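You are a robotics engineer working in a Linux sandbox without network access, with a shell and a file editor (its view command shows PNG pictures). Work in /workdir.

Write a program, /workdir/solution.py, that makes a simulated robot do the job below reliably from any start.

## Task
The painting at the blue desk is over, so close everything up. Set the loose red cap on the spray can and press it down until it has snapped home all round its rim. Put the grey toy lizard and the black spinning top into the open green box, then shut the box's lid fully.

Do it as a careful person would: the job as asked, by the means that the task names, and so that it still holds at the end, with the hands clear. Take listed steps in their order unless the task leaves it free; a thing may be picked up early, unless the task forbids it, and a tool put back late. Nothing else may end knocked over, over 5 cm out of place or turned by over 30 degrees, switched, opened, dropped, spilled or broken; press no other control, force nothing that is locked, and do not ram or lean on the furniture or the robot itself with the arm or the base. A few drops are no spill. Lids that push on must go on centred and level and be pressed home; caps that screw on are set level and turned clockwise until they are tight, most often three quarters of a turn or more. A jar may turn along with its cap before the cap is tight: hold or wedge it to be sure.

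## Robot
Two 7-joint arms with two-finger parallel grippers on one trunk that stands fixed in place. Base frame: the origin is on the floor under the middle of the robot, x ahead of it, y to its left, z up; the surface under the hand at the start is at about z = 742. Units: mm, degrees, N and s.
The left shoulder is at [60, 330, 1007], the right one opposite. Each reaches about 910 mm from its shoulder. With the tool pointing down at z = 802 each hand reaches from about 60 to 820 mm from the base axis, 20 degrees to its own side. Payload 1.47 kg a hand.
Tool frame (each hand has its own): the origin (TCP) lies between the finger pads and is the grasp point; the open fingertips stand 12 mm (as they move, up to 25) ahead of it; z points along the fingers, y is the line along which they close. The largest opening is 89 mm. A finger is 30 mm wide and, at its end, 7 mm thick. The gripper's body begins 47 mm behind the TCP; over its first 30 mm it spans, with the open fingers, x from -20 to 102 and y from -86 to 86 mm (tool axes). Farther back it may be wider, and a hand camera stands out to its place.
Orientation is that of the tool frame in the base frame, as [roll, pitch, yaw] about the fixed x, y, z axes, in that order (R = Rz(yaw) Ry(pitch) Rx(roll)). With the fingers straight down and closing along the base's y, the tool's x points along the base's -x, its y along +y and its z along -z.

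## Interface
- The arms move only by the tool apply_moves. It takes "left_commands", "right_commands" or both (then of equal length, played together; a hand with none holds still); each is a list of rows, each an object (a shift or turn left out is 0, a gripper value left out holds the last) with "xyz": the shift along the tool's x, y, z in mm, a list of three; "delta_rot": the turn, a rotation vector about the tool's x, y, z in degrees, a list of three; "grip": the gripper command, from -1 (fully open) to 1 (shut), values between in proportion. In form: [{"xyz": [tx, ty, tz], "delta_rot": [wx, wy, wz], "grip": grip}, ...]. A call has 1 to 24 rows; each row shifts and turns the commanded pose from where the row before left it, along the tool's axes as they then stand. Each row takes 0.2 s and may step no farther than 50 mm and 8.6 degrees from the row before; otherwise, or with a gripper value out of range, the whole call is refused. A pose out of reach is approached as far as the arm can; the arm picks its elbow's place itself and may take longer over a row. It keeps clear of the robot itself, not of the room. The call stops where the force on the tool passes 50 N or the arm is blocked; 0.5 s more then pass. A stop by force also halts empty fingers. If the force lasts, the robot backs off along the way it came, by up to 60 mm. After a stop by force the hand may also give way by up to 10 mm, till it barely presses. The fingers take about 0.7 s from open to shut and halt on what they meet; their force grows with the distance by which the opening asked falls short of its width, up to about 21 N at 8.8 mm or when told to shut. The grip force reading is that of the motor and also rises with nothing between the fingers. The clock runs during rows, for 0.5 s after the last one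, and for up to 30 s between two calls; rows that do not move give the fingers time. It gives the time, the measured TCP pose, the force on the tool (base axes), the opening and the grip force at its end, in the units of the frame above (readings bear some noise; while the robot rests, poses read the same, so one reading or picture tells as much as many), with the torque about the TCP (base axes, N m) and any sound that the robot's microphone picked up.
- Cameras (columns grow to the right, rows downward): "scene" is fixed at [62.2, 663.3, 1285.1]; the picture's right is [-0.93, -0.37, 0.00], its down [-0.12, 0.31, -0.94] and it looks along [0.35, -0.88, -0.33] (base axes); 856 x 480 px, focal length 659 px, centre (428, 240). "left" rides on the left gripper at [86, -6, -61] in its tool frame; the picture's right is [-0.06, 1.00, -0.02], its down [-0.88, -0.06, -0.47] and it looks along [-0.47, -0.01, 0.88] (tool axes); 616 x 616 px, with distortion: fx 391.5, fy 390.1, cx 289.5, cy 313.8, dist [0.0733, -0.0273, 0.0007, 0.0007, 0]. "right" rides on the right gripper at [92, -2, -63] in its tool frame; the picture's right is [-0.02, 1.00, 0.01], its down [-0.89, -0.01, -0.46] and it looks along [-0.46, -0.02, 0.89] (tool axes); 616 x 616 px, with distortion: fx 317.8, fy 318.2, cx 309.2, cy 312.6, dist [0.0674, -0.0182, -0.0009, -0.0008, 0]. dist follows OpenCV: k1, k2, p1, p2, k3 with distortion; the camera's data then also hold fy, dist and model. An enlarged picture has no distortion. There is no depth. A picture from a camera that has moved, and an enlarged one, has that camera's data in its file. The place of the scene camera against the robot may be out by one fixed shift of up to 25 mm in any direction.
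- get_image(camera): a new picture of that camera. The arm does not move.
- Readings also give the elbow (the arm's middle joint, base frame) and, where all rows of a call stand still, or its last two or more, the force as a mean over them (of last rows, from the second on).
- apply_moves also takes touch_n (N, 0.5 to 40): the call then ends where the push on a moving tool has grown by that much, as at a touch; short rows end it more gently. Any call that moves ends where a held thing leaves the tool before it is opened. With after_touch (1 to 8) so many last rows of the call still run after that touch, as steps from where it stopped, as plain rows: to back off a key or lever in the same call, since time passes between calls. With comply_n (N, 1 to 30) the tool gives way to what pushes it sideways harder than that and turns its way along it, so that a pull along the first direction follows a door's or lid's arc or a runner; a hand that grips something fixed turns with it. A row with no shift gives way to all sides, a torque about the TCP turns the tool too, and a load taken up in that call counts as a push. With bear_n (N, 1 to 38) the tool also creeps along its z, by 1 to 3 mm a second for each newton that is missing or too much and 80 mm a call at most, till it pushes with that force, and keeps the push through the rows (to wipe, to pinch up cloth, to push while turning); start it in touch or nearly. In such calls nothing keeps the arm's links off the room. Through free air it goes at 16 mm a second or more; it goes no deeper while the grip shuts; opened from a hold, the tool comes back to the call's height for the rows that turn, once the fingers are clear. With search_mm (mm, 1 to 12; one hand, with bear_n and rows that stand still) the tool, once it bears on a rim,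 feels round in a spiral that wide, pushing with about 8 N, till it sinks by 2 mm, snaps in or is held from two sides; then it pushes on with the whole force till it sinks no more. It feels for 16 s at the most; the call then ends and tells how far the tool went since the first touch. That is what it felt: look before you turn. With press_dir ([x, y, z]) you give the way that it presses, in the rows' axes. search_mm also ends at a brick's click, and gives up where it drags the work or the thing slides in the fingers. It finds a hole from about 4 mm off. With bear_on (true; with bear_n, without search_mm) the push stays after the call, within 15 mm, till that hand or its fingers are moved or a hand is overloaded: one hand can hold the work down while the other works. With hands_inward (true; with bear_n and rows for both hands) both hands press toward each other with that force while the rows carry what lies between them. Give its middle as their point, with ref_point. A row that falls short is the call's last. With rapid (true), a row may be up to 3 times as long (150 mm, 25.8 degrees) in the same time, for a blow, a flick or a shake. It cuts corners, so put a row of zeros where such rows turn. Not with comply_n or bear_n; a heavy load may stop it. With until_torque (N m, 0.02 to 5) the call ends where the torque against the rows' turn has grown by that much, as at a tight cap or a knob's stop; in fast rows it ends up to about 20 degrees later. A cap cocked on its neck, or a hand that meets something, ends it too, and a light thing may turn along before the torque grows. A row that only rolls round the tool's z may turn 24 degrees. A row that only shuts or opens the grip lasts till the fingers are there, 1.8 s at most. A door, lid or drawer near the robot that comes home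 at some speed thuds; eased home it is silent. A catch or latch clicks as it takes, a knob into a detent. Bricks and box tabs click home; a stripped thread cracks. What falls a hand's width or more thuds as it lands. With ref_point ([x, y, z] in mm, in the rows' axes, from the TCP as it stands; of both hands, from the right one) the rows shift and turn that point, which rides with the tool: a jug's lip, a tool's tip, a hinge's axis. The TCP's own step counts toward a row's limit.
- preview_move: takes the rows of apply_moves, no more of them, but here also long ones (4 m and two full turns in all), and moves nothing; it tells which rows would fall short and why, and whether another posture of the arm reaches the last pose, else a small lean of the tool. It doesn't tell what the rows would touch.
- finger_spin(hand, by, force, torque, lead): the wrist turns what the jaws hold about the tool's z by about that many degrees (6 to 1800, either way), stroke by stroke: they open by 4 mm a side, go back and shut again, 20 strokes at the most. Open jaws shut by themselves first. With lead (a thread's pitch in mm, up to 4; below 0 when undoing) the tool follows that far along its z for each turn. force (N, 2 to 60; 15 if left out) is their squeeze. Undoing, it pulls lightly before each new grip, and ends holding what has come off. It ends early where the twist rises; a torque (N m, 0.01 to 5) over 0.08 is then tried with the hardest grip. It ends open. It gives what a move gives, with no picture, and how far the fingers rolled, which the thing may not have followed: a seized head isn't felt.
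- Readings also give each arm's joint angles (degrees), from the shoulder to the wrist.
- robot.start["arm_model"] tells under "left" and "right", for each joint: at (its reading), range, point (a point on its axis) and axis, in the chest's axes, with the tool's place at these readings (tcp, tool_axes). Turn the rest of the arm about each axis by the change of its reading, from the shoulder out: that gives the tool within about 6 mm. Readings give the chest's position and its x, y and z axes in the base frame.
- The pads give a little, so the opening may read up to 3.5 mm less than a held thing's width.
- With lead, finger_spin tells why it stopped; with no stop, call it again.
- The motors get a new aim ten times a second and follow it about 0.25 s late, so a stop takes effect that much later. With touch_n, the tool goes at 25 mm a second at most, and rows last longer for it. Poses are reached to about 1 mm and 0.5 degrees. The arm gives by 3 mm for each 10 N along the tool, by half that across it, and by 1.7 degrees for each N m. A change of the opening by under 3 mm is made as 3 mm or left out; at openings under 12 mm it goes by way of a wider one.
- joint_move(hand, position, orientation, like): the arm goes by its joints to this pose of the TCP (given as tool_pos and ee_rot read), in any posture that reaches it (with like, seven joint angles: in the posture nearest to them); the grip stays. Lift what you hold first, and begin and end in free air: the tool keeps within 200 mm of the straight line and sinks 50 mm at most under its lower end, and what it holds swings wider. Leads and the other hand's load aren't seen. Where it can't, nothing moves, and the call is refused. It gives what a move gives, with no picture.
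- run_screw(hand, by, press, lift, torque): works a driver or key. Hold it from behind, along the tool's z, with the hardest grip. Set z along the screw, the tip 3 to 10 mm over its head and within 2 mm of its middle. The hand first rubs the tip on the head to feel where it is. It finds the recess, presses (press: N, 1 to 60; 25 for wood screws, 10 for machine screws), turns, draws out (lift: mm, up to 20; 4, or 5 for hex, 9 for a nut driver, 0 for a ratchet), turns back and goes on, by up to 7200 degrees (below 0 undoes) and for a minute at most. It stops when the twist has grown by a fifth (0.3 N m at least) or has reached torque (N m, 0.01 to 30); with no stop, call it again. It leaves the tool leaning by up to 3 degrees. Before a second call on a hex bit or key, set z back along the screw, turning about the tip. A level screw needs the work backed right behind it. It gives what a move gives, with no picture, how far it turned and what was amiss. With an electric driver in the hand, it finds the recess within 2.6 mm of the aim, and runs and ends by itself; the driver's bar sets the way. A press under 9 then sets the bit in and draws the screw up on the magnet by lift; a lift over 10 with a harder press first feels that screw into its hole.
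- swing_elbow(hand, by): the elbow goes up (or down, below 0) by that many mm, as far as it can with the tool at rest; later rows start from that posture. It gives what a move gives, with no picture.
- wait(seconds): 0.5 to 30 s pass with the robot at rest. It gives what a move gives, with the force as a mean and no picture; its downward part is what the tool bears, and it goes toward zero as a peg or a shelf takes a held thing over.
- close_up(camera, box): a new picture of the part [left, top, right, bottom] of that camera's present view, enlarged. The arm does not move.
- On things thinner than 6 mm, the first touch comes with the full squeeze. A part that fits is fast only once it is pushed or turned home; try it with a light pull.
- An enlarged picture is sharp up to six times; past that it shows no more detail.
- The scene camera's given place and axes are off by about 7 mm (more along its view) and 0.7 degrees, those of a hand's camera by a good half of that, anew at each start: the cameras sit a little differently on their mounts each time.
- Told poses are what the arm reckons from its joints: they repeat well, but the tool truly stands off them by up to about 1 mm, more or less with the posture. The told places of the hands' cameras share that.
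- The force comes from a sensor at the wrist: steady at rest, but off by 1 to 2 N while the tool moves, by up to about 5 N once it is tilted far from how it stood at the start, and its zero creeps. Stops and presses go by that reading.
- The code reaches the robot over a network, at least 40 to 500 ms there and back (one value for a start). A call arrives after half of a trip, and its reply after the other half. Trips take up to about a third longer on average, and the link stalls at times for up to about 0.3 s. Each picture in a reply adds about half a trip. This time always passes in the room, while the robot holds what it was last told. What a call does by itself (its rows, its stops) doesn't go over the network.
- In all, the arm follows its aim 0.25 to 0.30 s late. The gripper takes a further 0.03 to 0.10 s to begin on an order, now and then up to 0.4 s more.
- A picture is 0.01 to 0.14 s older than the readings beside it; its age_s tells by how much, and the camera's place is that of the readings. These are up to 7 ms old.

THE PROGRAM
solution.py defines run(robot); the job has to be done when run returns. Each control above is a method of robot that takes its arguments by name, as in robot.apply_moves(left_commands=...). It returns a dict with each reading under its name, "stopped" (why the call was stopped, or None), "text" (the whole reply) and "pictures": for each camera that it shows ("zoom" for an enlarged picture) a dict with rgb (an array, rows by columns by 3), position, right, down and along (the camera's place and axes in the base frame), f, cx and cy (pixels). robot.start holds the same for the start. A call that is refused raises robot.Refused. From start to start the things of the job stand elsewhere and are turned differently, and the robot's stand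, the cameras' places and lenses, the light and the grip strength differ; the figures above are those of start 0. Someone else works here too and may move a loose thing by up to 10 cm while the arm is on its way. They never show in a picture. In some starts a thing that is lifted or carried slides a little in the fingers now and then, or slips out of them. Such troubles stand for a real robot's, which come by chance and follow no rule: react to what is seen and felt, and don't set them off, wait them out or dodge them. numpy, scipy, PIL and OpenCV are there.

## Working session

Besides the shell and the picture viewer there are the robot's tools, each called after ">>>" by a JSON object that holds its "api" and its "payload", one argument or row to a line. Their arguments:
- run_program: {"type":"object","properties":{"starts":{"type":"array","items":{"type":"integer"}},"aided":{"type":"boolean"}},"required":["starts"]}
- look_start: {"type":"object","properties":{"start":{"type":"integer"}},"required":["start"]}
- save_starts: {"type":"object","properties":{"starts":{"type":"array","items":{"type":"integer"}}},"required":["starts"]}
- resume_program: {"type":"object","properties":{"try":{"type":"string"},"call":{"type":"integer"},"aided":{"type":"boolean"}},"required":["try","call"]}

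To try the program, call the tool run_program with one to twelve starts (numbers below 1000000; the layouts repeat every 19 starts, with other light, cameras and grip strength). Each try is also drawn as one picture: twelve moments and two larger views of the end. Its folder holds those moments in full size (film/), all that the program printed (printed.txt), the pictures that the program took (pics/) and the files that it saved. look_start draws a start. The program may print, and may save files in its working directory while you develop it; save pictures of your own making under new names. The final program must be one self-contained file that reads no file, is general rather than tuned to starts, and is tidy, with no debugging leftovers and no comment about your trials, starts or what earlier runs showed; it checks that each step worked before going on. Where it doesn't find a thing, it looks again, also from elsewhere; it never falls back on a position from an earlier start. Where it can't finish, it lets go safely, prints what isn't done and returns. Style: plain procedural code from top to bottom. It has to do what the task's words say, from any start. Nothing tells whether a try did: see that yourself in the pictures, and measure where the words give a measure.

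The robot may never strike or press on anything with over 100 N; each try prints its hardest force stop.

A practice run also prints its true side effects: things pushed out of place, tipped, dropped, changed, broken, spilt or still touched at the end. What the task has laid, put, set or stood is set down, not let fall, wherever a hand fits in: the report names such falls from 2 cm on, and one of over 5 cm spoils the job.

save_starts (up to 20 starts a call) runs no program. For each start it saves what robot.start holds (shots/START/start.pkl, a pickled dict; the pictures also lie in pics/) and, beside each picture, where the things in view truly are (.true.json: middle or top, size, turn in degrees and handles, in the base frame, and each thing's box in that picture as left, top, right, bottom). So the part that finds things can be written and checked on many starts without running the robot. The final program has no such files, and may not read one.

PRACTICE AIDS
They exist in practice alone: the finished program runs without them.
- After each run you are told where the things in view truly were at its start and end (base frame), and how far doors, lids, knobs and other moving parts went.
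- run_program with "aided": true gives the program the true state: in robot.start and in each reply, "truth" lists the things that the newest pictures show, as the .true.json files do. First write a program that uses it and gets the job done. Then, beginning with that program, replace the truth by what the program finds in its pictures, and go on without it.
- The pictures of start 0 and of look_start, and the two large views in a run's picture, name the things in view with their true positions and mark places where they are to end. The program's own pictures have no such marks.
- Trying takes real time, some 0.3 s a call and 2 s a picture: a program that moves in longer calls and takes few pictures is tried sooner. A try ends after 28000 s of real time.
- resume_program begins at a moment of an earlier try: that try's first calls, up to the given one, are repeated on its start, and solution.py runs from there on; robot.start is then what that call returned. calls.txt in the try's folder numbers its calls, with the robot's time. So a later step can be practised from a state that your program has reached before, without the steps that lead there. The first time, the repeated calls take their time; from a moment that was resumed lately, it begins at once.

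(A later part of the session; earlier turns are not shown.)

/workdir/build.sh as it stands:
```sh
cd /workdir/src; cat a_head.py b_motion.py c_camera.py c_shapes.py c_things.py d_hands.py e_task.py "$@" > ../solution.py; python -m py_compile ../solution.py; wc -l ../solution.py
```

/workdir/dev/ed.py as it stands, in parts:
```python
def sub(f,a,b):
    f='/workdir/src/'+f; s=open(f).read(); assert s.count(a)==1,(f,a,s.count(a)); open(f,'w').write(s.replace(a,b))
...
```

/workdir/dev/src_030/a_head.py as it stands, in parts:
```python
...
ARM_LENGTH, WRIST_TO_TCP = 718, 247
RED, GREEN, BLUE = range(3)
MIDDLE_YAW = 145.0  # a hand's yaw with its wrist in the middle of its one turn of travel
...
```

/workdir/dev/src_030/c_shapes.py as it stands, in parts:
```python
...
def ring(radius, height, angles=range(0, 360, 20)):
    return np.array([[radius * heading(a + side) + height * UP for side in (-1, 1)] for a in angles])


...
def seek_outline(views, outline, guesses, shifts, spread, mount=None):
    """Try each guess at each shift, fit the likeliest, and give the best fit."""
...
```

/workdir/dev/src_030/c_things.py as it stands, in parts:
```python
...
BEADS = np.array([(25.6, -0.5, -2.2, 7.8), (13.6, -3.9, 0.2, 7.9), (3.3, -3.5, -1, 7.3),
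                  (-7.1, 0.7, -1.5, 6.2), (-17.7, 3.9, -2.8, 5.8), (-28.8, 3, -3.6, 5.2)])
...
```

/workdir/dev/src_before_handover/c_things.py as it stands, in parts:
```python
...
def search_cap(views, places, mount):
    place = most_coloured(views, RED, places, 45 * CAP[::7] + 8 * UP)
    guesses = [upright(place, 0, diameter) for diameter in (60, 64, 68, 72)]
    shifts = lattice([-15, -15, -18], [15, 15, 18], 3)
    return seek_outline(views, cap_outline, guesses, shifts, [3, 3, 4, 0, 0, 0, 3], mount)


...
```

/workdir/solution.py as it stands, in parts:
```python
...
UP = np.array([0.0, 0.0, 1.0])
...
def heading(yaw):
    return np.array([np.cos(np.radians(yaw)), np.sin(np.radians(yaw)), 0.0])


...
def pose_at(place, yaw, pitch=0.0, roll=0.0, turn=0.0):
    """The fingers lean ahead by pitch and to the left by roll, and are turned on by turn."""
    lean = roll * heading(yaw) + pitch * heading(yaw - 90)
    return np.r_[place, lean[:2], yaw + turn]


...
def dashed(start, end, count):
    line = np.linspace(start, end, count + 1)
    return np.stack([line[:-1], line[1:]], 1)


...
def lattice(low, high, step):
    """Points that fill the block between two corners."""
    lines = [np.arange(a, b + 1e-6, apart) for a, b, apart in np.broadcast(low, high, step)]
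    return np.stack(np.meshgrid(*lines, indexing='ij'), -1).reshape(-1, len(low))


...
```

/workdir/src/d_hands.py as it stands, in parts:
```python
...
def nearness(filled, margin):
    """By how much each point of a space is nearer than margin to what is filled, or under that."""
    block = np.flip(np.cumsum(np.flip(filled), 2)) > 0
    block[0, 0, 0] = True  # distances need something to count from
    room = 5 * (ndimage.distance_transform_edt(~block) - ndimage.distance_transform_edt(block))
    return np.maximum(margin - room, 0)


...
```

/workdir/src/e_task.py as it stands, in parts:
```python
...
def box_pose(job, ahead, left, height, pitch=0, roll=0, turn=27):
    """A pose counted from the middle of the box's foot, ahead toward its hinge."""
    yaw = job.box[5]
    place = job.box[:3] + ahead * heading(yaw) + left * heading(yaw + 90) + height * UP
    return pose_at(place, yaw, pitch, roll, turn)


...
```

```bash
cd /workdir && cat src/c_things.py src/d_hands.py
```

```text
# ---------------------------------------------------------------- finding the things
# The models of the cap and the can are in units of their diameter, the others in mm.

CAP_TOP = 0.39 * UP  # from its middle
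CAN_HEIGHT = 2.7
CAN_SEAT = 2.62 * UP  # from the can's foot to the middle of its cap
AROUND = np.array([heading(angle) for angle in range(0, 360, 10)])
CAP = np.concatenate([radius * AROUND + height * UP for radius, height in (
    (0.495, 0), (0.487, 0.69), (0.481, 0.72), (0.464, 0.746), (0.438, 0.764), (0.407, 0.77),
    (0.2, 0.78))]) - CAP_TOP
BEADS = np.array([(25.6, -0.5, -2.2, 7.8), (13.6, -3.9, 0.2, 7.9), (3.3, -3.5, -1, 7.3),
                  (-7.1, 0.7, -1.5, 6.2), (-17.7, 3.9, -2.8, 5.8), (-28.8, 3, -3.6, 5.2)])
LEGS = (14.9, -7.1)


def cap_outline(eye):
    rays = CAP - eye
    ahead, *sideways = np.linalg.svd(rays.mean(0)[None])[2]
    flat = rays @ np.transpose(sideways) / (rays @ ahead)[:, None] * np.linalg.norm(eye)
    hull = cv2.convexHull(np.float32(flat), returnPoints=False)[:, 0]
    return np.concatenate([dashed(CAP[a], CAP[b], int(12 * np.linalg.norm(flat[a] - flat[b]) + 0.7))
                           for a, b in zip(hull, np.roll(hull, 1))])


def lizard_outline(eye):
    """The lizard is a row of beads with two rods for legs; its x points to the head."""
    sideways = np.linalg.svd([eye])[2][1:]
    flank = 2.6 * unit(np.cross(eye, [0, 1, 0]))
    dashes = np.concatenate(
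        [centre + ring(radius, 0, range(0, 360, 24))[..., :2] @ sideways for *centre, radius in BEADS]
        + [dashed((x, -19, -2), (x, 19, -2), 12) + side * flank for x in LEGS for side in (-1, 1)])
    apart = np.linalg.norm((dashes[:, :1] - BEADS[:, :3]) @ sideways.T, axis=2)
    return dashes[np.all(apart > BEADS[:, 3] - 0.1, axis=1)]


def can_outline(eye):
    facing = bearing(eye)
    half = np.degrees(np.arccos(min(0.49 / np.hypot(*eye[:2]), 1)))
    dashes = [ring(*at) for at in ((0.475, 2.225), (0.383, 2.355), (0.243, 2.49), (0.125, 2.66))]
    if half > 45:
        dashes += [ring(0.49, height, facing + np.linspace(-half, half, 8)) for height in (0.05, 1.98)]
        dashes += [dashed(0.2 * UP, 2 * UP, 12) + 0.49 * heading(facing + s * half) for s in (-1, 1)]
    return np.concatenate(dashes)


def box_outline(eye):
    """The box's x points to its hinge. Its rim slopes down toward the front."""
    outer, inner = (np.array([(front, -side, low), (28, -side, 118), (back, -side, 118),
                              (back, side, 118), (28, side, 118), (front, side, low),
                              (front, -side, low)])
                    for front, back, side, low in ((-56.2, 51.2, 78.7, 65), (-53.6, 48.7, 75.1, 66.6)))
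    dashes = [dashed(rim[k], rim[k + 1], count)
              for rim in (outer, inner) for k, count in enumerate((8, 2, 8, 2, 8, 8))]
    for ends, faces_eye in (([0, 2], eye[1] < -85), ([2, 3], eye[0] > 60),
                            ([3, 5], eye[1] > 85), ([5, 6], eye[0] < -60)):
        if faces_eye:
            tops, feet = outer[ends], outer[ends] * [1, 1, 0]
            dashes += [dashed(*feet, 10), dashed(tops[0], feet[0], 4), dashed(tops[1], feet[1], 4)]
    return np.concatenate(dashes)


def top_outline(eye):
    """The top is a disc round the origin, with a stem and a small foot below it."""
    facing, side = bearing(eye), 1 if eye[2] > 0 else -1
    under = np.concatenate([ring(11, -39.5, range(0, 360, 45))] + [
        dashed(-10 * UP, -34 * UP, 4) + 4.6 * heading(facing + turn) for turn in (-90, 90)])
    crossing = under[:, 0] + (eye - under[:, 0]) * under[:, 0, 2:] / (under[:, 0, 2:] - eye[2])
    shown = (np.linalg.norm(crossing, axis=1) > 27) | (side < 0)
    return np.r_[ring(24.3, 3.2 * side, range(0, 360, 10)),
                 ring(24.3, -3.2 * side, facing + np.linspace(-75, 75, 12)), under[shown]]


def search_cap(views, desk, mount, fallen):
    """It stands on its rim; once fallen, it may also lie any way up, or hang on the can."""
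    low, high = CAN_AREA
    places = lattice([*low, desk + 25], [*high, desk + 170], [8, 8, 145])
    place = most_coloured(views, RED, places, 45 * CAP[::7])
    guesses = [upright(place, 0, diameter) for diameter in (60, 64, 68, 72)]
    if fallen:
        guesses += [np.r_[place, lean * heading(angle)[:2], 0, 65] for lean, apart
                    in ((18, 60), (36, 30), (90, 15)) for angle in range(0, 360, apart)]
    cap, shares = seek_outline(views, cap_outline, guesses, lattice([-15, -15, -18], [15, 15, 18], 3),
                               [3, 3, 4, 6 * fallen, 6 * fallen, 0, 3], None if fallen else mount)
    face = placed(cap, np.r_[0.2 * AROUND, 0.35 * AROUND] + CAP_TOP)
    reds = [seen_in(view, cv2.GaussianBlur(view.rgb[..., RED], (0, 0), 1), face) for view in views]
    uneven = np.std(reds, 1) / (np.mean(reds, 1) + 1)
    if lean_of(cap) < 25 and np.median(uneven[np.argsort(shares)[-3:]]) > 0.12:
        cap[3:5] = 180, 0  # that is not its even top but its shaded hollow
        cap, shares = fit_outline(views, cap_outline, cap, [3, 3, 4, 0, 0, 0, 2])
    red = [seen_in(view, coloured(view, RED), placed(cap, 0.7 * CAP)).mean() for view in views]
    return cap, shares * red


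def search_can(views, desk, diameter):
    """The red band under the can's dome narrows the search."""
    places = lattice(*np.c_[CAN_AREA, [desk, desk]], 3)
    score = 0
    for view in views:
        band = places + diameter * (0.5 * unit((view.place - places) * [1, 1, 0]) + 2.1 * UP)
        score = score + seen_in(view, ndimage.maximum_filter(coloured(view, RED), 21), band)
    guesses = [upright(places.mean(0) + rise * UP, 0, diameter) for rise in (-5, 0, 5)]
    shifts = places[score >= score.max() / 3] - places.mean(0)
    return seek_outline(views, can_outline, guesses, shifts, [4, 4, 4, 0, 0, 0, 1])


def search_box(views, desk, mount=None):
    places = lattice([230, -400, desk], [600, 100, desk], 10)
    place = most_coloured(views, GREEN, places, lattice([-45, -75, 10], [45, 75, 70], 30))
    guesses = [upright(place, yaw, 1.01) for yaw in range(-30, 31, 4)]
    shifts = lattice([-36, -36, 0], [36, 36, 0], 3)
    return seek_outline(views, box_outline, guesses, shifts, [4, 4, 1, 0, 0, 3, 0.03], mount)


def search_top(views, low, high, desk, fallen):
    """It stands on its foot; once fallen, it may also lie on its disc or on both its rims."""
    guesses = [upright([0, 0, desk + 44])]
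    if fallen:
        guesses += [np.r_[0, 0, desk + 4, 180, 0, 0, 1]]
        guesses += [np.r_[0, 0, desk + 24, 71 * heading(a)[:2], 0, 1] for a in range(0, 360, 15)]
    shifts = lattice([*low, 0], [*high, 0], 4)
    return seek_outline(views, top_outline, guesses, shifts, [4, 4, 3, 6 * fallen, 6 * fallen, 0, 0])


def lizard_stencil(yaw, flip, step):
    """The lizard from above, as plan_of would show it: a row of beads with two pairs of legs."""
    grid = lattice([-48, -48], [48, 48], step)
    along, across = (grid @ np.c_[heading(yaw), flip * heading(yaw + 90)][:2]).T
    beads = [np.hypot(along - x, across - y) - radius for x, y, _, radius in BEADS]
    legs = [np.maximum(np.abs(along - x) - 2.7, np.abs(across) - 19.7) for x in LEGS]
    outside = np.min(beads + legs, 0).reshape(96 // step + 1, -1)
    return np.float32(np.clip(0.5 - outside / 2.5, 0, 1)), np.float32(outside < 7)


def plan_of(view, low, high, height, step):
    """The picture's red light, laid out flat at that height: grey is bright in it, blue is not."""
    points = lattice([*low, height], [*high, height], step)
    points = points.reshape(len(np.unique(points[:, 0])), -1, 3)
    red = cv2.GaussianBlur(np.log(np.float32(view.rgb[..., RED]) + 20), (0, 0), 0.7 * step)
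    return cv2.remap(red - red.mean(), np.float32(project(view, points)), None, cv2.INTER_LINEAR)


def match_lizard(views, low, high, height, step, turns):
    """The place and turn at which the stencil correlates best with the views."""
    plans = [plan_of(view, np.subtract(low, 48), np.add(high, 48), height, step) for view in views]
    best = (-1, None, None)
    for yaw, flip in turns:
        body, near = lizard_stencil(yaw, flip, step)
        near /= near.sum()
        body = (body - body[near > 0].mean()) / body[near > 0].std() * near
        scores = []
        for plan in plans:
            alike, mean, square = (cv2.matchTemplate(image, weights, cv2.TM_CCORR) for image, weights
                                   in ((plan, body), (plan, near), (plan ** 2, near)))
            scores.append(alike / np.sqrt(np.abs(square - mean ** 2) + 0.003))
        total = np.sum(np.maximum(scores, 0) ** 6, 0)
        row, column = np.unravel_index(total.argmax(), total.shape)
        if total.max() > best[0]:
            place = np.r_[np.add(low, step * np.array([row, column])), height]
            lizard = np.r_[place, 90 * (1 - flip) * heading(yaw)[:2], yaw, 1]
            best = total.max(), lizard, np.array(scores)[:, row, column]
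    return best[1:]


def search_lizard(views, low, high, height):
    """It lies on its belly or on its back. The black one is darker than the desk: no match."""
    rough, _ = match_lizard(views, low, high, height, 2, product(range(0, 360, 10), (1, -1)))
    turns = product(rough[5] + np.r_[-10:11:2, 170:191:2], (1, -1))
    return match_lizard(views, rough[:2] - 12, rough[:2] + 12, height, 1, turns)


def past_fingers(view):
    """The part of a picture that the hand's wide open fingers leave free."""
    tips = [(15, 0, 16), (-15, -41, 12), (-15, 41, 12), (0, 0, -35)]
    (_, high), (left, _), (right, _), (_, low) = np.int32(
        project(view, view.pose[:3] + tips @ axes_of(view.pose).T))
    free = np.ones(view.rgb.shape[:2], bool)
    free[high:, :left] = free[high:, right:] = free[low:] = False
    return free


def blue_desk(view):
    """Where a picture shows the desk or the cap, by their colours. Thin dark leads are left out."""
    red, green, blue = cv2.split(np.log(cv2.GaussianBlur(np.float32(view.rgb), (0, 0), 1.5) + 15))
    grey, desk = np.percentile(blue - red, [35, 85])
    bare = (blue - red > 0.65 * grey + 0.35 * desk) & (green - red < 0.45)
    bare &= green > np.median(green[bare]) - 0.7
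    bare |= ndimage.maximum_filter(coloured(view, RED), 13)
    patches = ndimage.label(ndimage.binary_opening(bare & past_fingers(view), np.ones((5, 5))))[0]
    bare = (patches > 0) & (np.bincount(patches.ravel())[patches] > np.sum(patches > 0) / 6)
    light = np.log(cv2.GaussianBlur(np.float32(view.rgb.mean(2)), (0, 0), 0.8) + 10)
    return bare & ~ndimage.maximum_filter(ndimage.black_tophat(light, 11) > 0.24, 6)


def even_desk(view):
    """Where a picture shows the desk, as a wide area without edges: a lamp tints the things there."""
    shade = cv2.GaussianBlur(np.log(np.float32(view.rgb) + 20), (0, 0), 1.2)
    steep = np.linalg.norm(np.gradient(shade, axis=(0, 1)), axis=(0, 3))
    steep /= np.percentile(steep, 30)
    even = ~ndimage.binary_propagation(steep > 8, mask=steep > 3.2) & past_fingers(view)
    patches, count = ndimage.label(ndimage.minimum_filter(even, 5))
    red, green, blue = (ndimage.mean(part, patches, range(count + 1)) for part in cv2.split(shade))
    sizes = np.bincount(patches[patches > 0]) * (blue > np.maximum(red, green) + 0.1)
    sizes *= green > np.median(shade[..., GREEN]) - 0.2
    return ndimage.maximum_filter((sizes > sizes.max() / 8)[patches], 9)


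def silhouette(view, name, thing):
    outline = project(view, placed(thing, OUTLINES[name](relative(thing, view.place))[:, 0]))
    shape = cv2.fillConvexPoly(np.zeros(view.rgb.shape[:2]), cv2.convexHull(np.int32(outline)), 1)
    return ndimage.maximum_filter(shape, 11) > 0


def hidden(views, bare, points):
    """The points that things may fill, as no view looks through them onto a bare part of it."""
    return np.all([seen_in(view, part, points) == 0 for view, part in zip(views, bare)], 0)


def floor_covered(view, box):
    """The area in square cm over which grey things hide the box's green floor."""
    red, green, blue = cv2.split(cv2.GaussianBlur(np.float32(view.rgb), (0, 0), 1))
    greenness = (green - (red + blue) / 2) / (green + 10)
    floor = seen_in(view, greenness, placed(box, lattice([-48, -70, 6], [44, 70, 6], 1)))
    return np.sum(floor < 0.5 * np.percentile(floor, 70)) / 100


OUTLINES = {'cap': cap_outline, 'can': can_outline, 'box': box_outline,
            'lizard': lizard_outline, 'top': top_outline}


# ---------------------------------------------------------------- looking and handling

def look(job, hand):
    """A view from a hand's camera, once the arm has settled."""
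    note(job, job.robot.wait(seconds=0.7))
    picture = job.robot.get_image(camera=hand)['pictures'][hand]
    return view_of(picture, present(job, hand), job.mount[hand])


def survey(job, hand, poses):
    """Views from these poses, or from beside them in a later attempt, with open fingers."""
    aside = np.sin(-2 * job.attempt) * np.array([35, 0, 0, 0, 0, -12])
    views = []
    for pose in poses:
        move(job, hand, pose + aside)
        if not views:
            grip(job, hand, FULL_OPENING)
        views.append(look(job, hand))
    if hand == 'right':
        tuck_elbow(job)
    if not job.mount[hand].any():
        job.mount[hand] = find_mount(views)
    return [remount(view, job.mount[hand]) for view in views]


def found(name, thing, shares, least=0.45):
    """Accept what a search gives only if two views agree with it."""
    if np.sort(shares)[-2] < least:
        raise Trouble(f'the {name} is not found')
    return thing


def confirm(job, hand, name, thing):
    """A new view, which has to show the thing where it is thought to be."""
    view = look(job, hand)
    _, shares = fit_outline([view], OUTLINES[name], thing, [2, 2, 1, 0, 0, 1, 0], tries=8)
    if shares[0] < 0.3:
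        raise Trouble(f'the {name} is not where it should be')
    return view


def aloft(job, pose):
    """The pose lifted clear of the things, but under the ceiling that slopes down on the right."""
    clear = np.clip(1245 + 0.72 * pose[1], job.desk + 140, job.desk + 290)
    return at_height(pose, max(pose[2], clear))


def hand_points(opening):
    """Points along the outer edges of a hand and its camera, in the tool's frame."""
    tip, half = tip_reach(opening), opening / 2
    side, camera = (np.linspace(corners[:-1], corners[1:], 6).reshape(-1, 3) for corners in (
        [(16, half + 8, tip), (16, half + 15, tip - 40), (8, 58.5 + 0.65 * half, tip - 78),
         (21, 52, -52), (32, 50, -140), (36, 36, -250), (56, 18, -130), (56, 18, -90), (21, 18, -49)],
        [(72, 20, -66), (110, 20, -58), (110, 20, -95), (56, 18, -130)]))
    points = np.r_[side, side * [-1, 1, 1], camera, [(0, half + 8, tip)]]
    return np.r_[points, points * [1, -1, 1]]


def in_can_or_box(job, points):
    x, y, z = np.moveaxis(relative(job.can, points), -1, 0)
    can = (np.hypot(x, y) < np.minimum(0.5, 2.85 - z)) & (z < CAN_HEIGHT)
    x, y, z = np.moveaxis(relative(job.box, points), -1, 0)
    return can | (np.abs(x) < 57) & (np.abs(y) < 80) & (z < np.where(x < 28, 101 + 0.63 * x, 240))


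def space_round(job, thing):
    """A block of points, 5 mm apart, that stands on the desk."""
    steps = lattice([-200, -200, 0], [200, 200, 300], 5).reshape(81, 81, -1, 3)
    return steps + np.r_[thing[:2], job.desk]


def nearness(filled, margin):
    """By how much each point of a space is nearer than margin to what is filled, or under that."""
    block = np.flip(np.cumsum(np.flip(filled), 2)) > 0
    block[0, 0, 0] = True  # distances need something to count from
    room = 5 * (ndimage.distance_transform_edt(~block) - ndimage.distance_transform_edt(block))
    return np.maximum(margin - room, 0)


def clearest(job, grasps, space, *dangers):
    """Of grasps (pose, width, dislike), one that has not failed and that keeps the hand away
    from the can, the box and the other dangers in that space."""
    dangers += (8 * nearness(in_can_or_box(job, space), 12),)

    def cost(grasp):
        pose, width, dislike = grasp
        cells = (pose[:3] + hand_points(width + 12) @ axes_of(pose).T - space[0, 0, 0]).T / 5
        near = sum(np.linalg.norm(ndimage.map_coordinates(danger, cells, order=1))
                   for danger in dangers)
        failed = sum(np.exp(-np.sum(((pose - other) / [8, 8, 8, 12, 12, 25]) ** 2))
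                     for other in job.failed)
        return dislike + near + 100 * failed

    return min(grasps, key=cost)[:2]


def pick_up(job, hand, name, thing, views, grasp, width, spread, mount=None):
    """Come down round a thing, looking again on the way, and take hold of it.
    Give the thing as the close views show it."""
    job.failed.append(grasp)  # till it has worked
    opening = max(width + PLAY[name], 25)
    grip(job, hand, opening)
    move(job, hand, aloft(job, shifted(grasp, [-35, 0, 0])))
    if hand == 'right':
        tuck_elbow(job)
    feel(job, hand, aloft(job, grasp), step=8)
    for height in (105, 45):
        if feel(job, hand, shifted(grasp, height * UP), step=8) > 6:
            raise Trouble(f'the way down to the {name} is blocked')
        views = views + [confirm(job, hand, name, thing)]
        grasp_on_thing = relative(thing, grasp[:3])
        thing, _ = fit_outline(views, OUTLINES[name], thing, spread, mount, tries=12)
        grasp = np.r_[placed(thing, grasp_on_thing), grasp[3:]]
    move(job, hand, at_height(grasp, present(job, hand)[2] + 1), exact=True)

    beyond = 5 if name == 'lizard' else 0  # it is so flat that the fingers feel for the desk
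    if feel(job, hand, shifted(grasp, -beyond * UP), force=3, step=3) > beyond + 4.5:
        raise Trouble(f'the fingers do not get round the {name}')
    confirm(job, hand, name, thing)

    job.held = grip(job, hand, width - 12, gently=True)
    if abs(job.held - width) > 4.5:
        grip(job, hand, opening, gently=True)
        raise Trouble(f'the fingers have missed the {name}')
    job.failed.pop()
    job.holder, job.trail = hand, [present(job, hand)]
    return thing


def carry(job, hand, *poses, exact=False):
    """Move calmly with a thing in the hand, and remember the way."""
    job.trail += poses
    move(job, hand, *poses, step=20, exact=exact)
    if not holds(job, hand):
        raise Trouble('the hand has lost its hold')


def holds(job, hand):
    return job.holder == hand and job.read[hand + '_grip_width'] > job.held - 6


def let_go(job, hand, wider):
    job.holder = None
    grip(job, hand, job.held + wider, gently=True)


def back_off(job, hand):
    """Put back what the hand still holds, by the way it came, and lift the hand clear."""
    if holds(job, hand):
        places = (job.trail - present(job, hand))[:, :3]
        far, legs = (np.linalg.norm(ways, axis=1) for ways in (places, np.diff(places, axis=0)))
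        passed = np.argmin(far[:-1] + far[1:] - legs)
        move(job, hand, *job.trail[passed:0:-1], shifted(job.trail[0], 30 * UP), step=20)
        feel(job, hand, job.trail[0], force=3)
        let_go(job, hand, 8)
    elif job.holder == hand:
        job.holder = None
    move(job, hand, aloft(job, present(job, hand)), step=20)
```

```bash
cd /workdir && cat src/e_task.py; cat src/z_dbg.py
```

```text
# ---------------------------------------------------------------- the cap

def slant_of(cap, grasp):
    """Where the cap's open end points: at 0 toward the wrist, at 90 toward the camera."""
    x, _, z = axes_of(cap)[:, 2] @ axes_of(grasp)
    return np.degrees(np.arctan2(x, -z))


def cap_grasps(cap):
    """Across its diameter or, upside down, by its wall. A toppled cap's top has to stay free."""
    diameter, axis = cap[6], -axes_of(cap)[:, 2]
    depth, yaws = 5, range(-20, 240, 8)
    if abs(axis[2]) < 0.97:
        depth, yaws = 9, np.clip((bearing(axis) + np.array([38, 218])) % 360 - 38, -25, 308)
    spans = [(0, diameter, 0)]
    if axis[2] < -0.97:
        spans += [(side * (diameter / 2 - 3), 7, 20) for side in (-1, 1)]
    grasps = []
    for (aside, width, dislike), yaw, pitch in product(spans, yaws, range(-30, 31, 10)):
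        place = placed(upright(cap[:3], yaw), [-pitch / 6, aside, tip_reach(width) - depth])
        pose = pose_at(place, yaw, pitch)
        if lean_of(cap) < TOPPLED or -75 < slant_of(cap, pose) < 105:
            grasps.append((pose, width, dislike + abs(yaw - 10) / 15 + (pitch - 7) ** 2 / 60))
    return grasps


def pick_up_cap(job, views, cap):
    """Take the cap and begin to lift it, drawing it out from under what may overhang it."""
    space, bare = space_round(job, cap), [blue_desk(view) for view in views]
    beside_or_beyond = (space[..., 0] > cap[0] - 60) & (space[..., 2] < job.desk + 150)
    danger = 1.4 * nearness(hidden(views, bare, space) & beside_or_beyond, 20)
    grasp, width = clearest(job, cap_grasps(cap), space, danger)
    if job.cap_lifted:
        cap = pick_up(job, 'left', 'cap', cap, views, grasp, width, [2, 2, 2, 3, 3, 0, 1])
    else:
        cap = pick_up(job, 'left', 'cap', cap, views, grasp, width, [2, 2, 2, 0, 0, 0, 2],
                      job.mount['left'])
        job.cap_lifted, job.desk = True, cap[2] - cap[6] * CAP_TOP[2]
        job.can, _ = fit_outline(views, can_outline, at_height(job.can, job.desk),
                                 [3, 3, 1, 0, 0, 0, 1])
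    grasp = present(job, 'left')
    away = -2 * AROUND[hidden(views, bare, cap[:3] + 0.8 * cap[6] * AROUND + 105 * UP)].sum(0)
    lifts = [(shifted(grasp, share * away + 60 * UP), width, -15 * share) for share in (0, 0.5, 1)]
    carry(job, 'left', clearest(job, lifts, space)[0])
    return moved(cap, grasp, present(job, 'left'))


def cap_in_hand(view, cap, grasp):
    """Where a view shows the held cap, which may have slid since it was taken."""
    cap, shares = seek_outline([view], cap_outline, [moved(cap, grasp, view.pose)],
                               lattice([-10] * 3, [10] * 3, 1), [2, 2, 2, 3, 3, 0, 0])
    if shares[0] < 0.35:
        raise Trouble('the cap is not seen in the fingers')
    return cap


def set_cap_on_can(job, hand, cap):
    """Carry the cap level over the can, look at both again, and push it down."""
    grasp = present(job, hand)
    seats = [(moved(grasp, cap, upright(placed(job.can, CAN_SEAT) - 10 * UP, cap[5] + turn)),
              cap[6], abs(turn) / 5) for turn in range(-60, 61, 10) if -25 < grasp[5] + turn < 305]
    seat, _ = clearest(job, seats, space_round(job, job.can))
    job.failed.append(seat)  # till it has worked
    over = shifted(seat, job.can[6] * (CAN_HEIGHT * UP + CAP_TOP - CAN_SEAT) + 24 * UP)
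    carry(job, hand, at_height(grasp, over[2]), over)
    view = confirm(job, hand, 'can', job.can)
    job.can, _ = fit_outline([view], can_outline, job.can, [3, 3, 0, 0, 0, 0, 0])
    cap = cap_in_hand(view, cap, grasp)
    seated = moved(view.pose, cap, upright(placed(job.can, CAN_SEAT), cap[5]))
    carry(job, hand, at_height(seated, over[2]), exact=True)
    if feel(job, hand, shifted(seated, -10 * UP), force=3, step=2.5) > 18:
        raise Trouble('the cap does not go down over the can')
    job.failed.pop()
    press(job, hand, 28, 'snap')
    let_go(job, hand, 14)


def hand_cap_over(job, cap):
    """Turn a fallen cap upright: offer it top first to the right hand, which takes it to the can."""
    grasp = present(job, 'left')
    slant, place = slant_of(cap, grasp), [380, 20, job.desk + 340]
    offer = pose_at(place, 90, -90 - slant) if slant < 40 else pose_at(place, 270, 90 - slant)
    carry(job, 'left', at_height(grasp, job.desk + 280), offer)
    cap = cap_in_hand(look(job, 'left'), cap, grasp)

    take = pose_at(placed(cap, 0.6 * CAP_TOP), 0, roll=90)
    survey(job, 'right', [pose_at([330, -300, 1030], 30), pose_at([360, -200, 1070], 10, roll=45),
                          shifted(take, [0, -130, 0])])
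    grip(job, 'right', cap[6] + PLAY['cap'])
    move(job, 'right', shifted(take, [0, -45, 0]), exact=True)
    if feel(job, 'right', take, force=3, step=3) > 6 or not holds(job, 'left'):
        raise Trouble('the right hand does not get round the cap')
    held = grip(job, 'right', cap[6] - 12, gently=True)
    let_go(job, 'left', 20)
    job.holder, job.held, job.trail = 'right', held, job.trail[:3]
    move(job, 'left', shifted(offer, [0, 70, 0]), pose_at([330, 380, 1100], 60))
    carry(job, 'right', pose_at(job.can[:3] + 300 * UP, 60))
    tuck_elbow(job, 35)
    return moved(cap, take, present(job, 'right'))


def press_cap_home(job):
    """Press on the cap with shut fingers: in its middle, then round its rim."""
    cap = shifted(job.can, job.can[6] * CAN_SEAT)
    touch = pose_at(placed(cap, CAP_TOP) + tip_reach(0) * UP, 20)
    here = present(job, 'left')
    move(job, 'left', at_height(here, max(here[2], touch[2] + 20)), shifted(touch, 65 * UP))
    confirm(job, 'left', 'cap', cap)
    grip(job, 'left', 0)
    for offset in [np.zeros(3)] + [0.22 * cap[6] * heading(angle) for angle in (20, 110, 200, 290)]:
        above = shifted(touch, offset + 14 * UP)
        move(job, 'left', above)
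        if not 3 < feel(job, 'left', shifted(above, -24 * UP), force=3, step=2) < 18:
            raise Trouble('the cap does not sit on the can')
        press(job, 'left', 36, 'snap')
        move(job, 'left', above)
    move(job, 'left', shifted(touch, 65 * UP))
    grip(job, 'left', FULL_OPENING)
    confirm(job, 'left', 'cap', cap)
    if 'snap' not in job.heard:
        raise Trouble('the cap has not snapped home')


def cap_the_can(job):
    poses = [pose_at([385, 160, 1075], 0), pose_at([455, 140, 1065], 10, -22)]
    poses += [pose_at([385, 90, 1075], yaw) for yaw in (10, 57, 104, 151)]
    toward_can = 0.7 * min(job.can[1] - 90, 40) if job.cap_lifted else 0
    views = survey(job, 'left', [shifted(pose, [0, toward_can, 0]) for pose in poses])
    cap = found('cap', *search_cap(views, job.desk, job.mount['left'], fallen=job.cap_lifted))
    if not job.cap_lifted:
        job.desk = cap[2] - cap[6] * CAP_TOP[2]
    on_can = job.cap_lifted and np.hypot(*(cap - job.can)[:2]) < 40
    if not on_can:
        job.can = found('can', *search_can(views, job.desk, cap[6]))
    if not on_can or lean_of(cap) > 5:
        job.box, _ = search_box(views, job.desk)
        cap = pick_up_cap(job, views, cap)
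        if lean_of(cap) < TOPPLED:
            set_cap_on_can(job, 'left', cap)
        else:
            try:
                set_cap_on_can(job, 'right', hand_cap_over(job, cap))
            finally:
                if lean_of(present(job, 'right')) > 60 and not holds(job, 'right'):
                    move(job, 'right', shifted(present(job, 'right'), [0, -80, 0]))
                back_off(job, 'right')
                park_right_hand(job)
    press_cap_home(job)


# ---------------------------------------------------------------- the toys and the box

def box_pose(job, ahead, left, height, pitch=0, roll=0, turn=27):
    """A pose counted from the middle of the box's foot, ahead toward its hinge."""
    yaw = job.box[5]
    place = job.box[:3] + ahead * heading(yaw) + left * heading(yaw + 90) + height * UP
    return pose_at(place, yaw, pitch, roll, turn)


def find_box(job, all_round=False):
    """Views from all round also put the turn of the camera's mount right."""
    poses = [pose_at([380, -170, 1055], yaw) for yaw in ((149, 106, 63, 20) if all_round else (50,))]
    poses += [pose_at([380, -240, 1055], 15), pose_at([450, -220, 1045], 20, -22)]
    views = survey(job, 'right', poses)
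    job.box = found('box', *search_box(views, job.desk, job.mount['right'] if all_round else None))
    return views


def look_at_box(job):
    move(job, 'right', box_pose(job, -45, 0, 285, 5), box_pose(job, -10, 0, 280, -15))
    grip(job, 'right', FULL_OPENING)
    return confirm(job, 'right', 'box', job.box)


def roomiest(job, name, toy, views, shares, grasps):
    """The grasp of a toy that keeps clear of the low things round it and the tall ones beyond."""
    bare = [even_desk(view) | silhouette(view, name, toy) & (share > 0.85 * shares.max())
            for view, share in zip(views, shares)]
    space = space_round(job, toy)
    standing = hidden(views, bare, space).cumprod(2)
    heights = 5 * ndimage.maximum_filter(standing.sum(2), 7) * standing[..., 0]
    low = space[..., 2] - job.desk < np.minimum(heights[..., None], 55) - 1
    tall = standing * (space[..., 0] > toy[0])
    return clearest(job, grasps, space, 5 * nearness(low, 8), nearness(tall, 0))


def lizard_grasps(lizard, desk):
    """By its flanks, just over its legs; on its back, by the legs' ends; or else end to end."""
    across, height = (22, 4.5) if lean_of(lizard) < 90 else (40, 0)
    spans = [(along, across, height, 0, abs(along)) for along in (0, -12, 12, -24, 24)]
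    spans += [(aside, 69, 0, 90, 30 + abs(aside)) for aside in (0, -6, 6, -12, 12)]
    grasps = []
    for shift, width, height, turn, dislike in spans:
        place = lizard[:3] + shift * heading(lizard[5] + turn)
        place[2] = desk + height + tip_reach(width)
        for yaw in np.arange((lizard[5] + turn + 25) % 180 - 25, 215, 180):
            pose = in_reach('right', pose_at(place, yaw))
            uneven = width * abs(axes_of(pose)[2, 1])  # one fingertip stands higher
            grasps.append((pose, width, dislike + abs(yaw - 90) / 20 + 8 * uneven ** 2))
    return grasps


def pick_up_lizard(job, views):
    lizard, shares = search_lizard(views, *TOY_AREA, job.desk + 4)
    grasps = lizard_grasps(found('lizard', lizard, shares), job.desk)
    grasp, width = roomiest(job, 'lizard', lizard, views, shares, grasps)
    return pick_up(job, 'right', 'lizard', lizard, views, grasp, width, [3, 3, 4, 8, 8, 3, 0.01])


def top_grasps(top):
    """Across its disc, or by its foot if that is uppermost."""
    axis = -axes_of(top)[:, 2]
    width, middle = (22, placed(top, -37 * UP)) if axis[2] < -0.85 else (50, top[:3])
    place = middle + (tip_reach(width) - 11) * UP
    yaws = range(-15, 200, 15) if abs(axis[2]) > 0.85 else [(bearing(axis) - 5) % 180 + 5]
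    return [(pose_at(place, yaw, 10), width, abs(yaw - 70) / 10) for yaw in yaws]


def pick_up_top(job, views):
    top, shares = search_top(views, *TOY_AREA, job.desk, fallen=job.attempt > 0)
    grasps = top_grasps(found('top', top, shares, 0.53))
    grasp, width = roomiest(job, 'top', top, views, shares, grasps)
    top = pick_up(job, 'right', 'top', top, views, grasp, width, [3, 3, 3, 2, 2, 0, 0.01])
    return np.r_[placed(top, -12 * UP), top[3:]]


def put_in_box(job, toy, side):
    """Carry a toy low to the box, slip it in under the open lid, and set it down on that side."""
    grasp = present(job, 'right')
    behind, hang = (grasp - toy[:6])[:3] @ heading(grasp[5]), grasp[2] - job.desk
    if grasp[0] > job.box[0] + 90:
        free = np.r_[job.box[:2] + [20, -190], grasp[2]]  # on the bare desk to the box's right
        carry(job, 'right', at_height(grasp, job.desk + 100),
              pose_at([grasp[0] - 75, free[1], job.desk + 100], 75, 10),
              pose_at(free + 35 * UP, 40, 10))
        job.trail[:-1] = [moved(grasp, upright(grasp[:3], grasp[5]), upright(free, 40))]
        if job.held > 60:
            raise Trouble('so wide a grip does not fit into the box: the toy has to be taken anew')
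    else:
        carry(job, 'right', at_height(grasp, job.desk + 180))
    tuck_elbow(job)
    beside, before, entry, inside = (
        box_pose(job, ahead + 0.4 * behind, left, height, pitch + 0.2 * behind, 8.5 * side)
        for ahead, left, height, pitch in ((-28, -170, hang + 114, 22), (-28, 7 * side, hang + 114, 22),
                                           (-11, 7 * side, 120, 22),
                                           (-1, 15 * side, max(hang - 5, 41), 13.5)))
    carry(job, 'right', beside, before)
    confirm(job, 'right', 'box', job.box)
    try:
        feel(job, 'right', entry, inside)
        if present(job, 'right')[2] - hang > job.desk + 32:
            raise Trouble('the way into the box is blocked')
        let_go(job, 'right', 7)
    finally:
        move(job, 'right', entry, before, step=15)


def stow(job, pick_up_toy, side):
    views = find_box(job)
    covered = floor_covered(look_at_box(job), job.box)
    if job.attempt == 0 or covered < job.covered + 2:
        move(job, 'right', box_pose(job, -30, -100, 285))
        tuck_elbow(job)
        far = job.box[0] + 265
        views += survey(job, 'right', [
            pose_at([340, -335, 1000], 45, -20), pose_at([400, -345, 995], 15, -15),
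            pose_at([far - 160, -340, 995], 5, 8), pose_at([far - 30, -350, 995], 20, -15),
            pose_at([far, -335, 1010], 85, -22), pose_at([far, -360, 980], 125, -18)])
        put_in_box(job, pick_up_toy(job, views), side)
        covered = floor_covered(look_at_box(job), job.box)
        if covered < job.covered + 2:
            raise Trouble('the toy is not seen in the box')
    job.covered = covered


def shut_lid(job):
    """Draw the lid down with shut fingers, round its hinge, and press its front till it clicks."""
    find_box(job)
    scale = job.box[6]
    arc = [box_pose(job, 50 * scale + 17 - radius * np.cos(np.radians(angle)), 0,
                    122 * scale + 24 + radius * np.sin(np.radians(angle)))
           for angle, radius in zip(range(100, -1, -10), [92] * 9 + [100] * 2)]
    move(job, 'right', at_height(arc[0], job.desk + 295))
    grip(job, 'right', 0)
    if feel(job, 'right', arc[0]) > 15:
        raise Trouble('the fingers do not get behind the lid')
    above = box_pose(job, -40 * scale, 0, 140 * scale)
    move(job, 'right', *arc[1:], above, step=10)
    if not 5 < feel(job, 'right', shifted(above, -40 * UP), force=3, step=2) < 30:
        raise Trouble('the lid does not lie on the box')
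    press(job, 'right', 36, 'click')
    move(job, 'right', above)
    view = look_at_box(job)
    opening = placed(job.box, lattice([-30, -50, 100], [20, 50, 100], 5))
    if 'click' not in job.heard or seen_in(view, coloured(view, GREEN), opening).mean() > 0.5:
        raise Trouble('the lid has not clicked shut')


# ---------------------------------------------------------------- the job

def get_ready(job):
    unwind(job, 'right')
    unwind(job, 'left')
    park_right_hand(job)


def park_right_hand(job):
    tuck_elbow(job, 50)
    move(job, 'right', pose_at([310, -260, 1060], 20), pose_at([330, -400, 955], 40))
    tuck_elbow(job, 45)


def change_hands(job):
    move(job, 'left', at_height(present(job, 'left'), 1080), pose_at([330, 300, 1080], 30))
    move(job, 'right', pose_at([330, -280, 1045], 80))
    tuck_elbow(job, 65)
    find_box(job, all_round=True)


def went_well(job, step, *arguments):
    try:
        step(job, *arguments)
    except (Trouble, job.robot.Refused) as trouble:
        print(f'{step.__name__}: {trouble}')
        return False
    return True


def persist(job, hand, step, *arguments):
    """Attempt a step till it has worked, backing off after each trouble."""
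    for attempt in range(ATTEMPTS):
        job.attempt = attempt
        if went_well(job, step, *arguments):
            return True
        if not (went_well(job, back_off, hand) or went_well(job, back_off, hand)):
            break
    return False


def run(robot):
    job = SimpleNamespace(robot=robot, read=dict(robot.start), heard='', attempt=0,
                          mount={'left': np.zeros(6), 'right': np.zeros(6)},
                          desk=ROUGH_DESK, can=None, box=None, covered=0.0,
                          cap_lifted=False, holder=None, held=0.0, trail=[], failed=[])
    steps = [('parking the right hand', 'right', get_ready),
             ('capping the spray can', 'left', cap_the_can),
             ('finding the box', 'right', change_hands),
             ('putting the grey lizard into the box', 'right', stow, pick_up_lizard, 1),
             ('putting the spinning top into the box', 'right', stow, pick_up_top, -1),
             ('shutting the box', 'right', shut_lid)]
    for number, (_, *step) in enumerate(steps):
        if not persist(job, *step):
            print('Not done:', '; '.join(name for name, *_ in steps[number:]))
            return
    print('Done: the can is capped, both toys are in the box, and its lid is shut.')


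import pickle as _pk, traceback as _tb, sys as _sys
np.set_printoptions(precision=1, suppress=True, linewidth=200)
T = {}; META = []; NCALL = [0]; LOG = []
def brief(n):
    t = T.get(n)
    return t and ' '.join(str(int(x)) for x in t['centre']) + ''.join(f' {k[0]}{t[k]:g}' for k in ('tilt', 'yaw', 'now') if k in t)
def _take(r):
    L = r.get('truth') or []
    for t in L:
        n = t['name']
        if n == 'toy lizard':
            both = [u for u in L if u['name'] == n]
            if len(both) == 2 and 'black' not in T: n = 'grey' if t['centre'][0] == max(u['centre'][0] for u in both) else 'black'
            elif 'black' in T: n = 'black' if np.linalg.norm(np.subtract(t['centre'], T['black']['centre'])) < 10 else 'grey'
            else: continue
        T[n] = t
class _Spy:
    def __init__(s, robot):
        s.r = robot; s.start = {k: v for k, v in robot.start.items() if k != 'truth'}; s.Refused = robot.Refused; _take(robot.start); s.last = {}
    def call(s, name, kw):
        f = _sys._getframe(); chain = {}
        while f: chain[f.f_code.co_name] = f.f_locals; f = f.f_back
        if name == 'apply_moves' and 'carry' in chain:
            thing = 'cap' if 'cap_the_can' in chain else chain['stow']['pick_up_toy'].__name__[8:]
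            key = chain['carry']['hand'] + '_commands'; rows = kw[key]; w = chain['carry']['job'].held
            if DROP.get(thing) and (thing != 'cap' or 'set_cap_on_can' in chain and key[0] == 'l'):
                k = DROP[thing][0]; DROP[thing][0] -= len(rows)
                if k < len(rows):
                    DROP[thing].pop(0); rows[k]['grip'] = 1 - 2 * (w + 7) / 88.7
                    s.r.apply_moves(**{key: rows[:k + 3]}); NCALL[0] += 1
                    r = s.r.apply_moves(**{key: [{}, {}, {}, {'grip': 1 - 2 * (w - 12) / 88.7}]}); r['stopped'] = 'forced: the held thing left the tool'; print('  forced')
                    return r
        return getattr(s.r, name)(**kw)
    def __getattr__(s, name):
        def f(**kw):
            r = s.call(name, kw); NCALL[0] += 1; _take(r); r.pop('truth', None)
            h = kw.get('hand') or kw.get('camera') or ('left' if 'left_commands' in kw else 'right')
            line = f'{NCALL[0]} {name} {h} '
            if h + '_tool_pos' in r and name != 'wait':
                line += f"t{r.get('clock')} {r[h+'_tool_pos']} {r[h+'_ee_rot']} w{r[h+'_grip_width']} F{r[h+'_wrist_force']} q{[int(x) for x in r[h+'_joint angles']]} e{[int(x) for x in r[h+'_elbow']]} {(r['stopped'] or '')[:40]}"
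            line += f" {r.get('heard') or ''}"
            for n in ('lid', 'spray can', 'grey', 'black', 'spinning top', 'green parts box', 'green parts box lid', 'nozzle tray', 'black tray', 'relief picture'):
                b = brief(n)
                if b != s.last.get(n): line += f' | {n}: {b}'; s.last[n] = b
            if name != 'wait' or len(line) > 20: LOG.append(line)
            return r
        return f
_run, _look, _found, _fit, _seek, _feel, _press, _clearest, _covered = run, look, found, fit_outline, seek_outline, feel, press, clearest, floor_covered
OUT = []
def print(*a):
    OUT.append(' '.join(str(x) for x in a)); LOG.append('## ' + OUT[-1])
def _who(k): return _sys._getframe(k + 1).f_code.co_name
def look(job, hand):
    v = _look(job, hand); tag = _who(2) + (':' + _sys._getframe(1).f_locals['name'] if _who(1) == 'confirm' else '')
    META.append(dict(hand=hand, tag=tag, pose=v.pose, width=job.read[hand + '_grip_width'], truth=dict(T), call=NCALL[0], mount=job.mount[hand].copy(), desk=job.desk, box=job.box, can=job.can,
                     thing=_sys._getframe(1).f_locals.get('thing')))
    return v
def found(name, thing, shares, *a):
    print('  found', name, thing, np.int32(shares * 100)); return _found(name, thing, shares, *a)
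def fit_outline(views, outline, guess, *a, **k):
    t, q = _fit(views, outline, guess, *a, **k)
    if _who(1) == 'confirm': print('  conf', _who(2), outline.__name__[:-8], (t - guess)[:3], int(q[0] * 100))
    return t, q
def seek_outline(views, outline, guesses, *a, **k):
    t, q = _seek(views, outline, guesses, *a, **k)
    if _who(1) == 'cap_in_hand': print('  held', (t - guesses[0])[:5], int(q[0] * 100))
    return t, q
def feel(job, hand, *a, **k):
    d = _feel(job, hand, *a, **k)
    if d > 2.5: print('  feel', _who(1), round(d, 1))
    return d
def press(job, hand, *a):
    z = present(job, hand)[2]; n = len(job.heard); _press(job, hand, *a); print('  press', round(z - job.desk, 1), round(present(job, hand)[2] - z, 1), job.heard[n:])
def clearest(*a):
    g = _clearest(*a)
    if len(a[1]) == 3 and _who(1) == 'pick_up_cap' and a[1][0][2] == 0: print('  lift', (g[0] - a[1][0][0])[:2], (a[1][2][0] - a[1][0][0])[:2])
    else: print('  grasp', g[0], round(g[1], 1))
    return g
def floor_covered(*a):
    c = _covered(*a); print('  covered', c); return c
_lg = lizard_grasps
def lizard_grasps(*a): return [g for g in _lg(*a) if not LONG or a[0][0] < 600 or g[1] > 60]
DROP = {}
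LONG = False
FORCE = {}; ONLY_CAP = False
_change = change_hands
def change_hands(job):
    if ONLY_CAP: raise StopIteration
    _change(job)
def run(robot):
    rng = np.random.default_rng(int(robot.start['pictures']['left']['rgb'].sum()))
    DROP.update({k: [int(rng.integers(*x)) for x in v] for k, v in FORCE.items()}); LOG.append(str(DROP))
    try: _run(_Spy(robot))
    except StopIteration: print('Done: cap')
    except Exception: print(_tb.format_exc()[-900:])
    finally:
        open('out.txt', 'w').write('\n'.join(OUT) + '\n'); open('log.txt', 'w').write('\n'.join(LOG) + '\n'); _pk.dump(META, open('meta.pkl', 'wb'))
```

```bash
cd /workdir/dev && cat ed.py && python - <<'E'
from ed import *
sub('a_head.py','RED, GREEN, BLUE = range(3)','RED, GREEN = 0, 1')
sub('e_task.py','5 * nearness(low, 8), nearness(tall, 0))','5 * nearness(low, 11), 2 * nearness(tall, 4))')
E
cd .. && bash build.sh && awk 'length>100 {print FILENAME":"FNR": "length": "$0}' src/[a-e]_*.py | grep -v task0
```

```text
def sub(f,a,b):
    f='/workdir/src/'+f; s=open(f).read(); assert s.count(a)==1,(f,a,s.count(a)); open(f,'w').write(s.replace(a,b))
def cut(f,a,b,new=''):
    f='/workdir/src/'+f; s=open(f).read(); i=s.index(a); j=s.index(b,i) if b else len(s); open(f,'w').write(s[:i]+new+s[j:])
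1149 ../solution.py
src/c_shapes.py:19: 101:     return np.array([[radius * heading(a + side) + height * UP for side in (-1, 1)] for a in angles])
src/c_things.py:32: 102:         [centre + ring(radius, 0, range(0, 360, 24))[..., :2] @ sideways for *centre, radius in BEADS]
src/c_things.py:43: 103:         dashes += [ring(0.49, height, facing + np.linspace(-half, half, 8)) for height in (0.05, 1.98)]
src/c_things.py:44: 101:         dashes += [dashed(0.2 * UP, 2 * UP, 12) + 0.49 * heading(facing + s * half) for s in (-1, 1)]
src/c_things.py:53: 103:                     for front, back, side, low in ((-56.2, 51.2, 78.7, 65), (-53.6, 48.7, 75.1, 66.6)))
src/c_things.py:84: 102:     cap, shares = seek_outline(views, cap_outline, guesses, lattice([-15, -15, -18], [15, 15, 18], 3),
src/c_things.py:123: 101:     return seek_outline(views, top_outline, guesses, shifts, [4, 4, 3, 6 * fallen, 6 * fallen, 0, 0])
src/c_things.py:154: 101:             alike, mean, square = (cv2.matchTemplate(image, weights, cv2.TM_CCORR) for image, weights
src/c_things.py:197: 102:     """Where a picture shows the desk, as a wide area without edges: a lamp tints the things there."""
src/c_truth.py:4: 132:     META.append(dict(hand=hand, tag=tag, pose=present(job, hand), width=job.read[hand+'_grip_width'], truth=dict(T), call=NCALL[0]))
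src/d_hands.py:55: 102:          (21, 52, -52), (32, 50, -140), (36, 36, -250), (56, 18, -130), (56, 18, -90), (21, 18, -49)],
src/e_task.py:81: 101:     """Turn a fallen cap upright: offer it top first to the right hand, which takes it to the can."""
src/e_task.py:164: 101:     poses = [pose_at([380, -170, 1055], yaw) for yaw in ((149, 106, 63, 20) if all_round else (50,))]
src/e_task.py:246: 104:         for ahead, left, height, pitch in ((-28, -170, hang + 114, 22), (-28, 7 * side, hang + 114, 22),
```

```bash
cd /workdir/dev && python - <<'E'
from ed import *
sub('e_task.py','2 * nearness(tall, 4))','2 * nearness(tall, 0))')
sub('c_shapes.py','''    return np.array([[radius * heading(a + side) + height * UP for side in (-1, 1)] for a in angles])''',
'''    return radius * np.array([[heading(a - 1), heading(a + 1)] for a in angles]) + height * UP''')
sub('c_things.py','''    dashes = np.concatenate(
        [centre + ring(radius, 0, range(0, 360, 24))[..., :2] @ sideways for *centre, radius in BEADS]
''','''    circle = ring(1, 0, range(0, 360, 24))[..., :2] @ sideways
    dashes = np.concatenate(
        [centre + radius * circle for *centre, radius in BEADS]
''')
sub('c_things.py','''        dashes += [ring(0.49, height, facing + np.linspace(-half, half, 8)) for height in (0.05, 1.98)]
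        dashes += [dashed(0.2 * UP, 2 * UP, 12) + 0.49 * heading(facing + s * half) for s in (-1, 1)]
''','''        front = facing + np.linspace(-half, half, 8)
        dashes += [ring(0.49, height, front) for height in (0.05, 1.98)]
        dashes += [dashed(0.2 * UP, 2 * UP, 12) + 0.49 * heading(side) for side in front[[0, -1]]]
''')
sub('c_things.py','''    outer, inner = (np.array([(front, -side, low), (28, -side, 118), (back, -side, 118),
                              (back, side, 118), (28, side, 118), (front, side, low),
                              (front, -side, low)])
                    for front, back, side, low in ((-56.2, 51.2, 78.7, 65), (-53.6, 48.7, 75.1, 66.6)))
''','''    outer, inner = (
        np.array([(front, -side, low), (28, -side, 118), (back, -side, 118), (back, side, 118),
                  (28, side, 118), (front, side, low), (front, -side, low)])
        for front, back, side, low in ((-56.2, 51.2, 78.7, 65), (-53.6, 48.7, 75.1, 66.6)))
''')
sub('c_things.py','''    cap, shares = seek_outline(views, cap_outline, guesses, lattice([-15, -15, -18], [15, 15, 18], 3),
''','''    shifts = lattice([-15, -15, -18], [15, 15, 18], 3)
    cap, shares = seek_outline(views, cap_outline, guesses, shifts,
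''')
sub('c_things.py','''    shifts = lattice([*low, 0], [*high, 0], 4)
    return seek_outline(views, top_outline, guesses, shifts, [4, 4, 3, 6 * fallen, 6 * fallen, 0, 0])
''','''    return seek_outline(views, top_outline, guesses, lattice([*low, 0], [*high, 0], 4),
                        [4, 4, 3, 6 * fallen, 6 * fallen, 0, 0])
''')
sub('c_things.py','''            alike, mean, square = (cv2.matchTemplate(image, weights, cv2.TM_CCORR) for image, weights
                                   in ((plan, body), (plan, near), (plan ** 2, near)))
''','''            alike, mean, square = (cv2.matchTemplate(*pair, cv2.TM_CCORR)
                                   for pair in ((plan, body), (plan, near), (plan ** 2, near)))
''')
sub('c_things.py','''"""Where a picture shows the desk, as a wide area without edges: a lamp tints the things there."""''',
'''"""Where a picture shows the desk, as a wide area without edges, whatever a lamp's tint."""''')
sub('d_hands.py','''        [(16, half + 8, tip), (16, half + 15, tip - 40), (8, 58.5 + 0.65 * half, tip - 78),
         (21, 52, -52), (32, 50, -140), (36, 36, -250), (56, 18, -130), (56, 18, -90), (21, 18, -49)],
''','''        [(16, half + 8, tip), (16, half + 15, tip - 40), (8, 58.5 + 0.65 * half, tip - 78),
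         (21, 52, -52), (32, 50, -140), (36, 36, -250),
         (56, 18, -130), (56, 18, -90), (21, 18, -49)],
''')
sub('e_task.py','''"""Turn a fallen cap upright: offer it top first to the right hand, which takes it to the can."""''',
'''"""Turn a fallen cap upright: give it top first to the right hand, which goes to the can."""''')
sub('e_task.py','''    poses = [pose_at([380, -170, 1055], yaw) for yaw in ((149, 106, 63, 20) if all_round else (50,))]
''','''    yaws = (149, 106, 63, 20) if all_round else (50,)
    poses = [pose_at([380, -170, 1055], yaw) for yaw in yaws]
''')
sub('e_task.py','''    beside, before, entry, inside = (
        box_pose(job, ahead + 0.4 * behind, left, height, pitch + 0.2 * behind, 8.5 * side)
        for ahead, left, height, pitch in ((-28, -170, hang + 114, 22), (-28, 7 * side, hang + 114, 22),
                                           (-11, 7 * side, 120, 22),
                                           (-1, 15 * side, max(hang - 5, 41), 13.5)))
''','''    way_in = [(-28, -170, hang + 114, 22), (-28, 7 * side, hang + 114, 22),
              (-11, 7 * side, 120, 22), (-1, 15 * side, max(hang - 5, 41), 13.5)]
    beside, before, entry, inside = (
        box_pose(job, ahead + 0.4 * behind, left, height, pitch + 0.2 * behind, 8.5 * side)
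        for ahead, left, height, pitch in way_in)
''')
E
cd .. && bash build.sh && awk 'length>100 {print FILENAME":"FNR": "length": "$0}' solution.py; python -m pyflakes solution.py 2>&1 | head; bash build.sh z_dbg.py
```

```text
1154 ../solution.py
python3.13: No module named pyflakes
1253 ../solution.py
```

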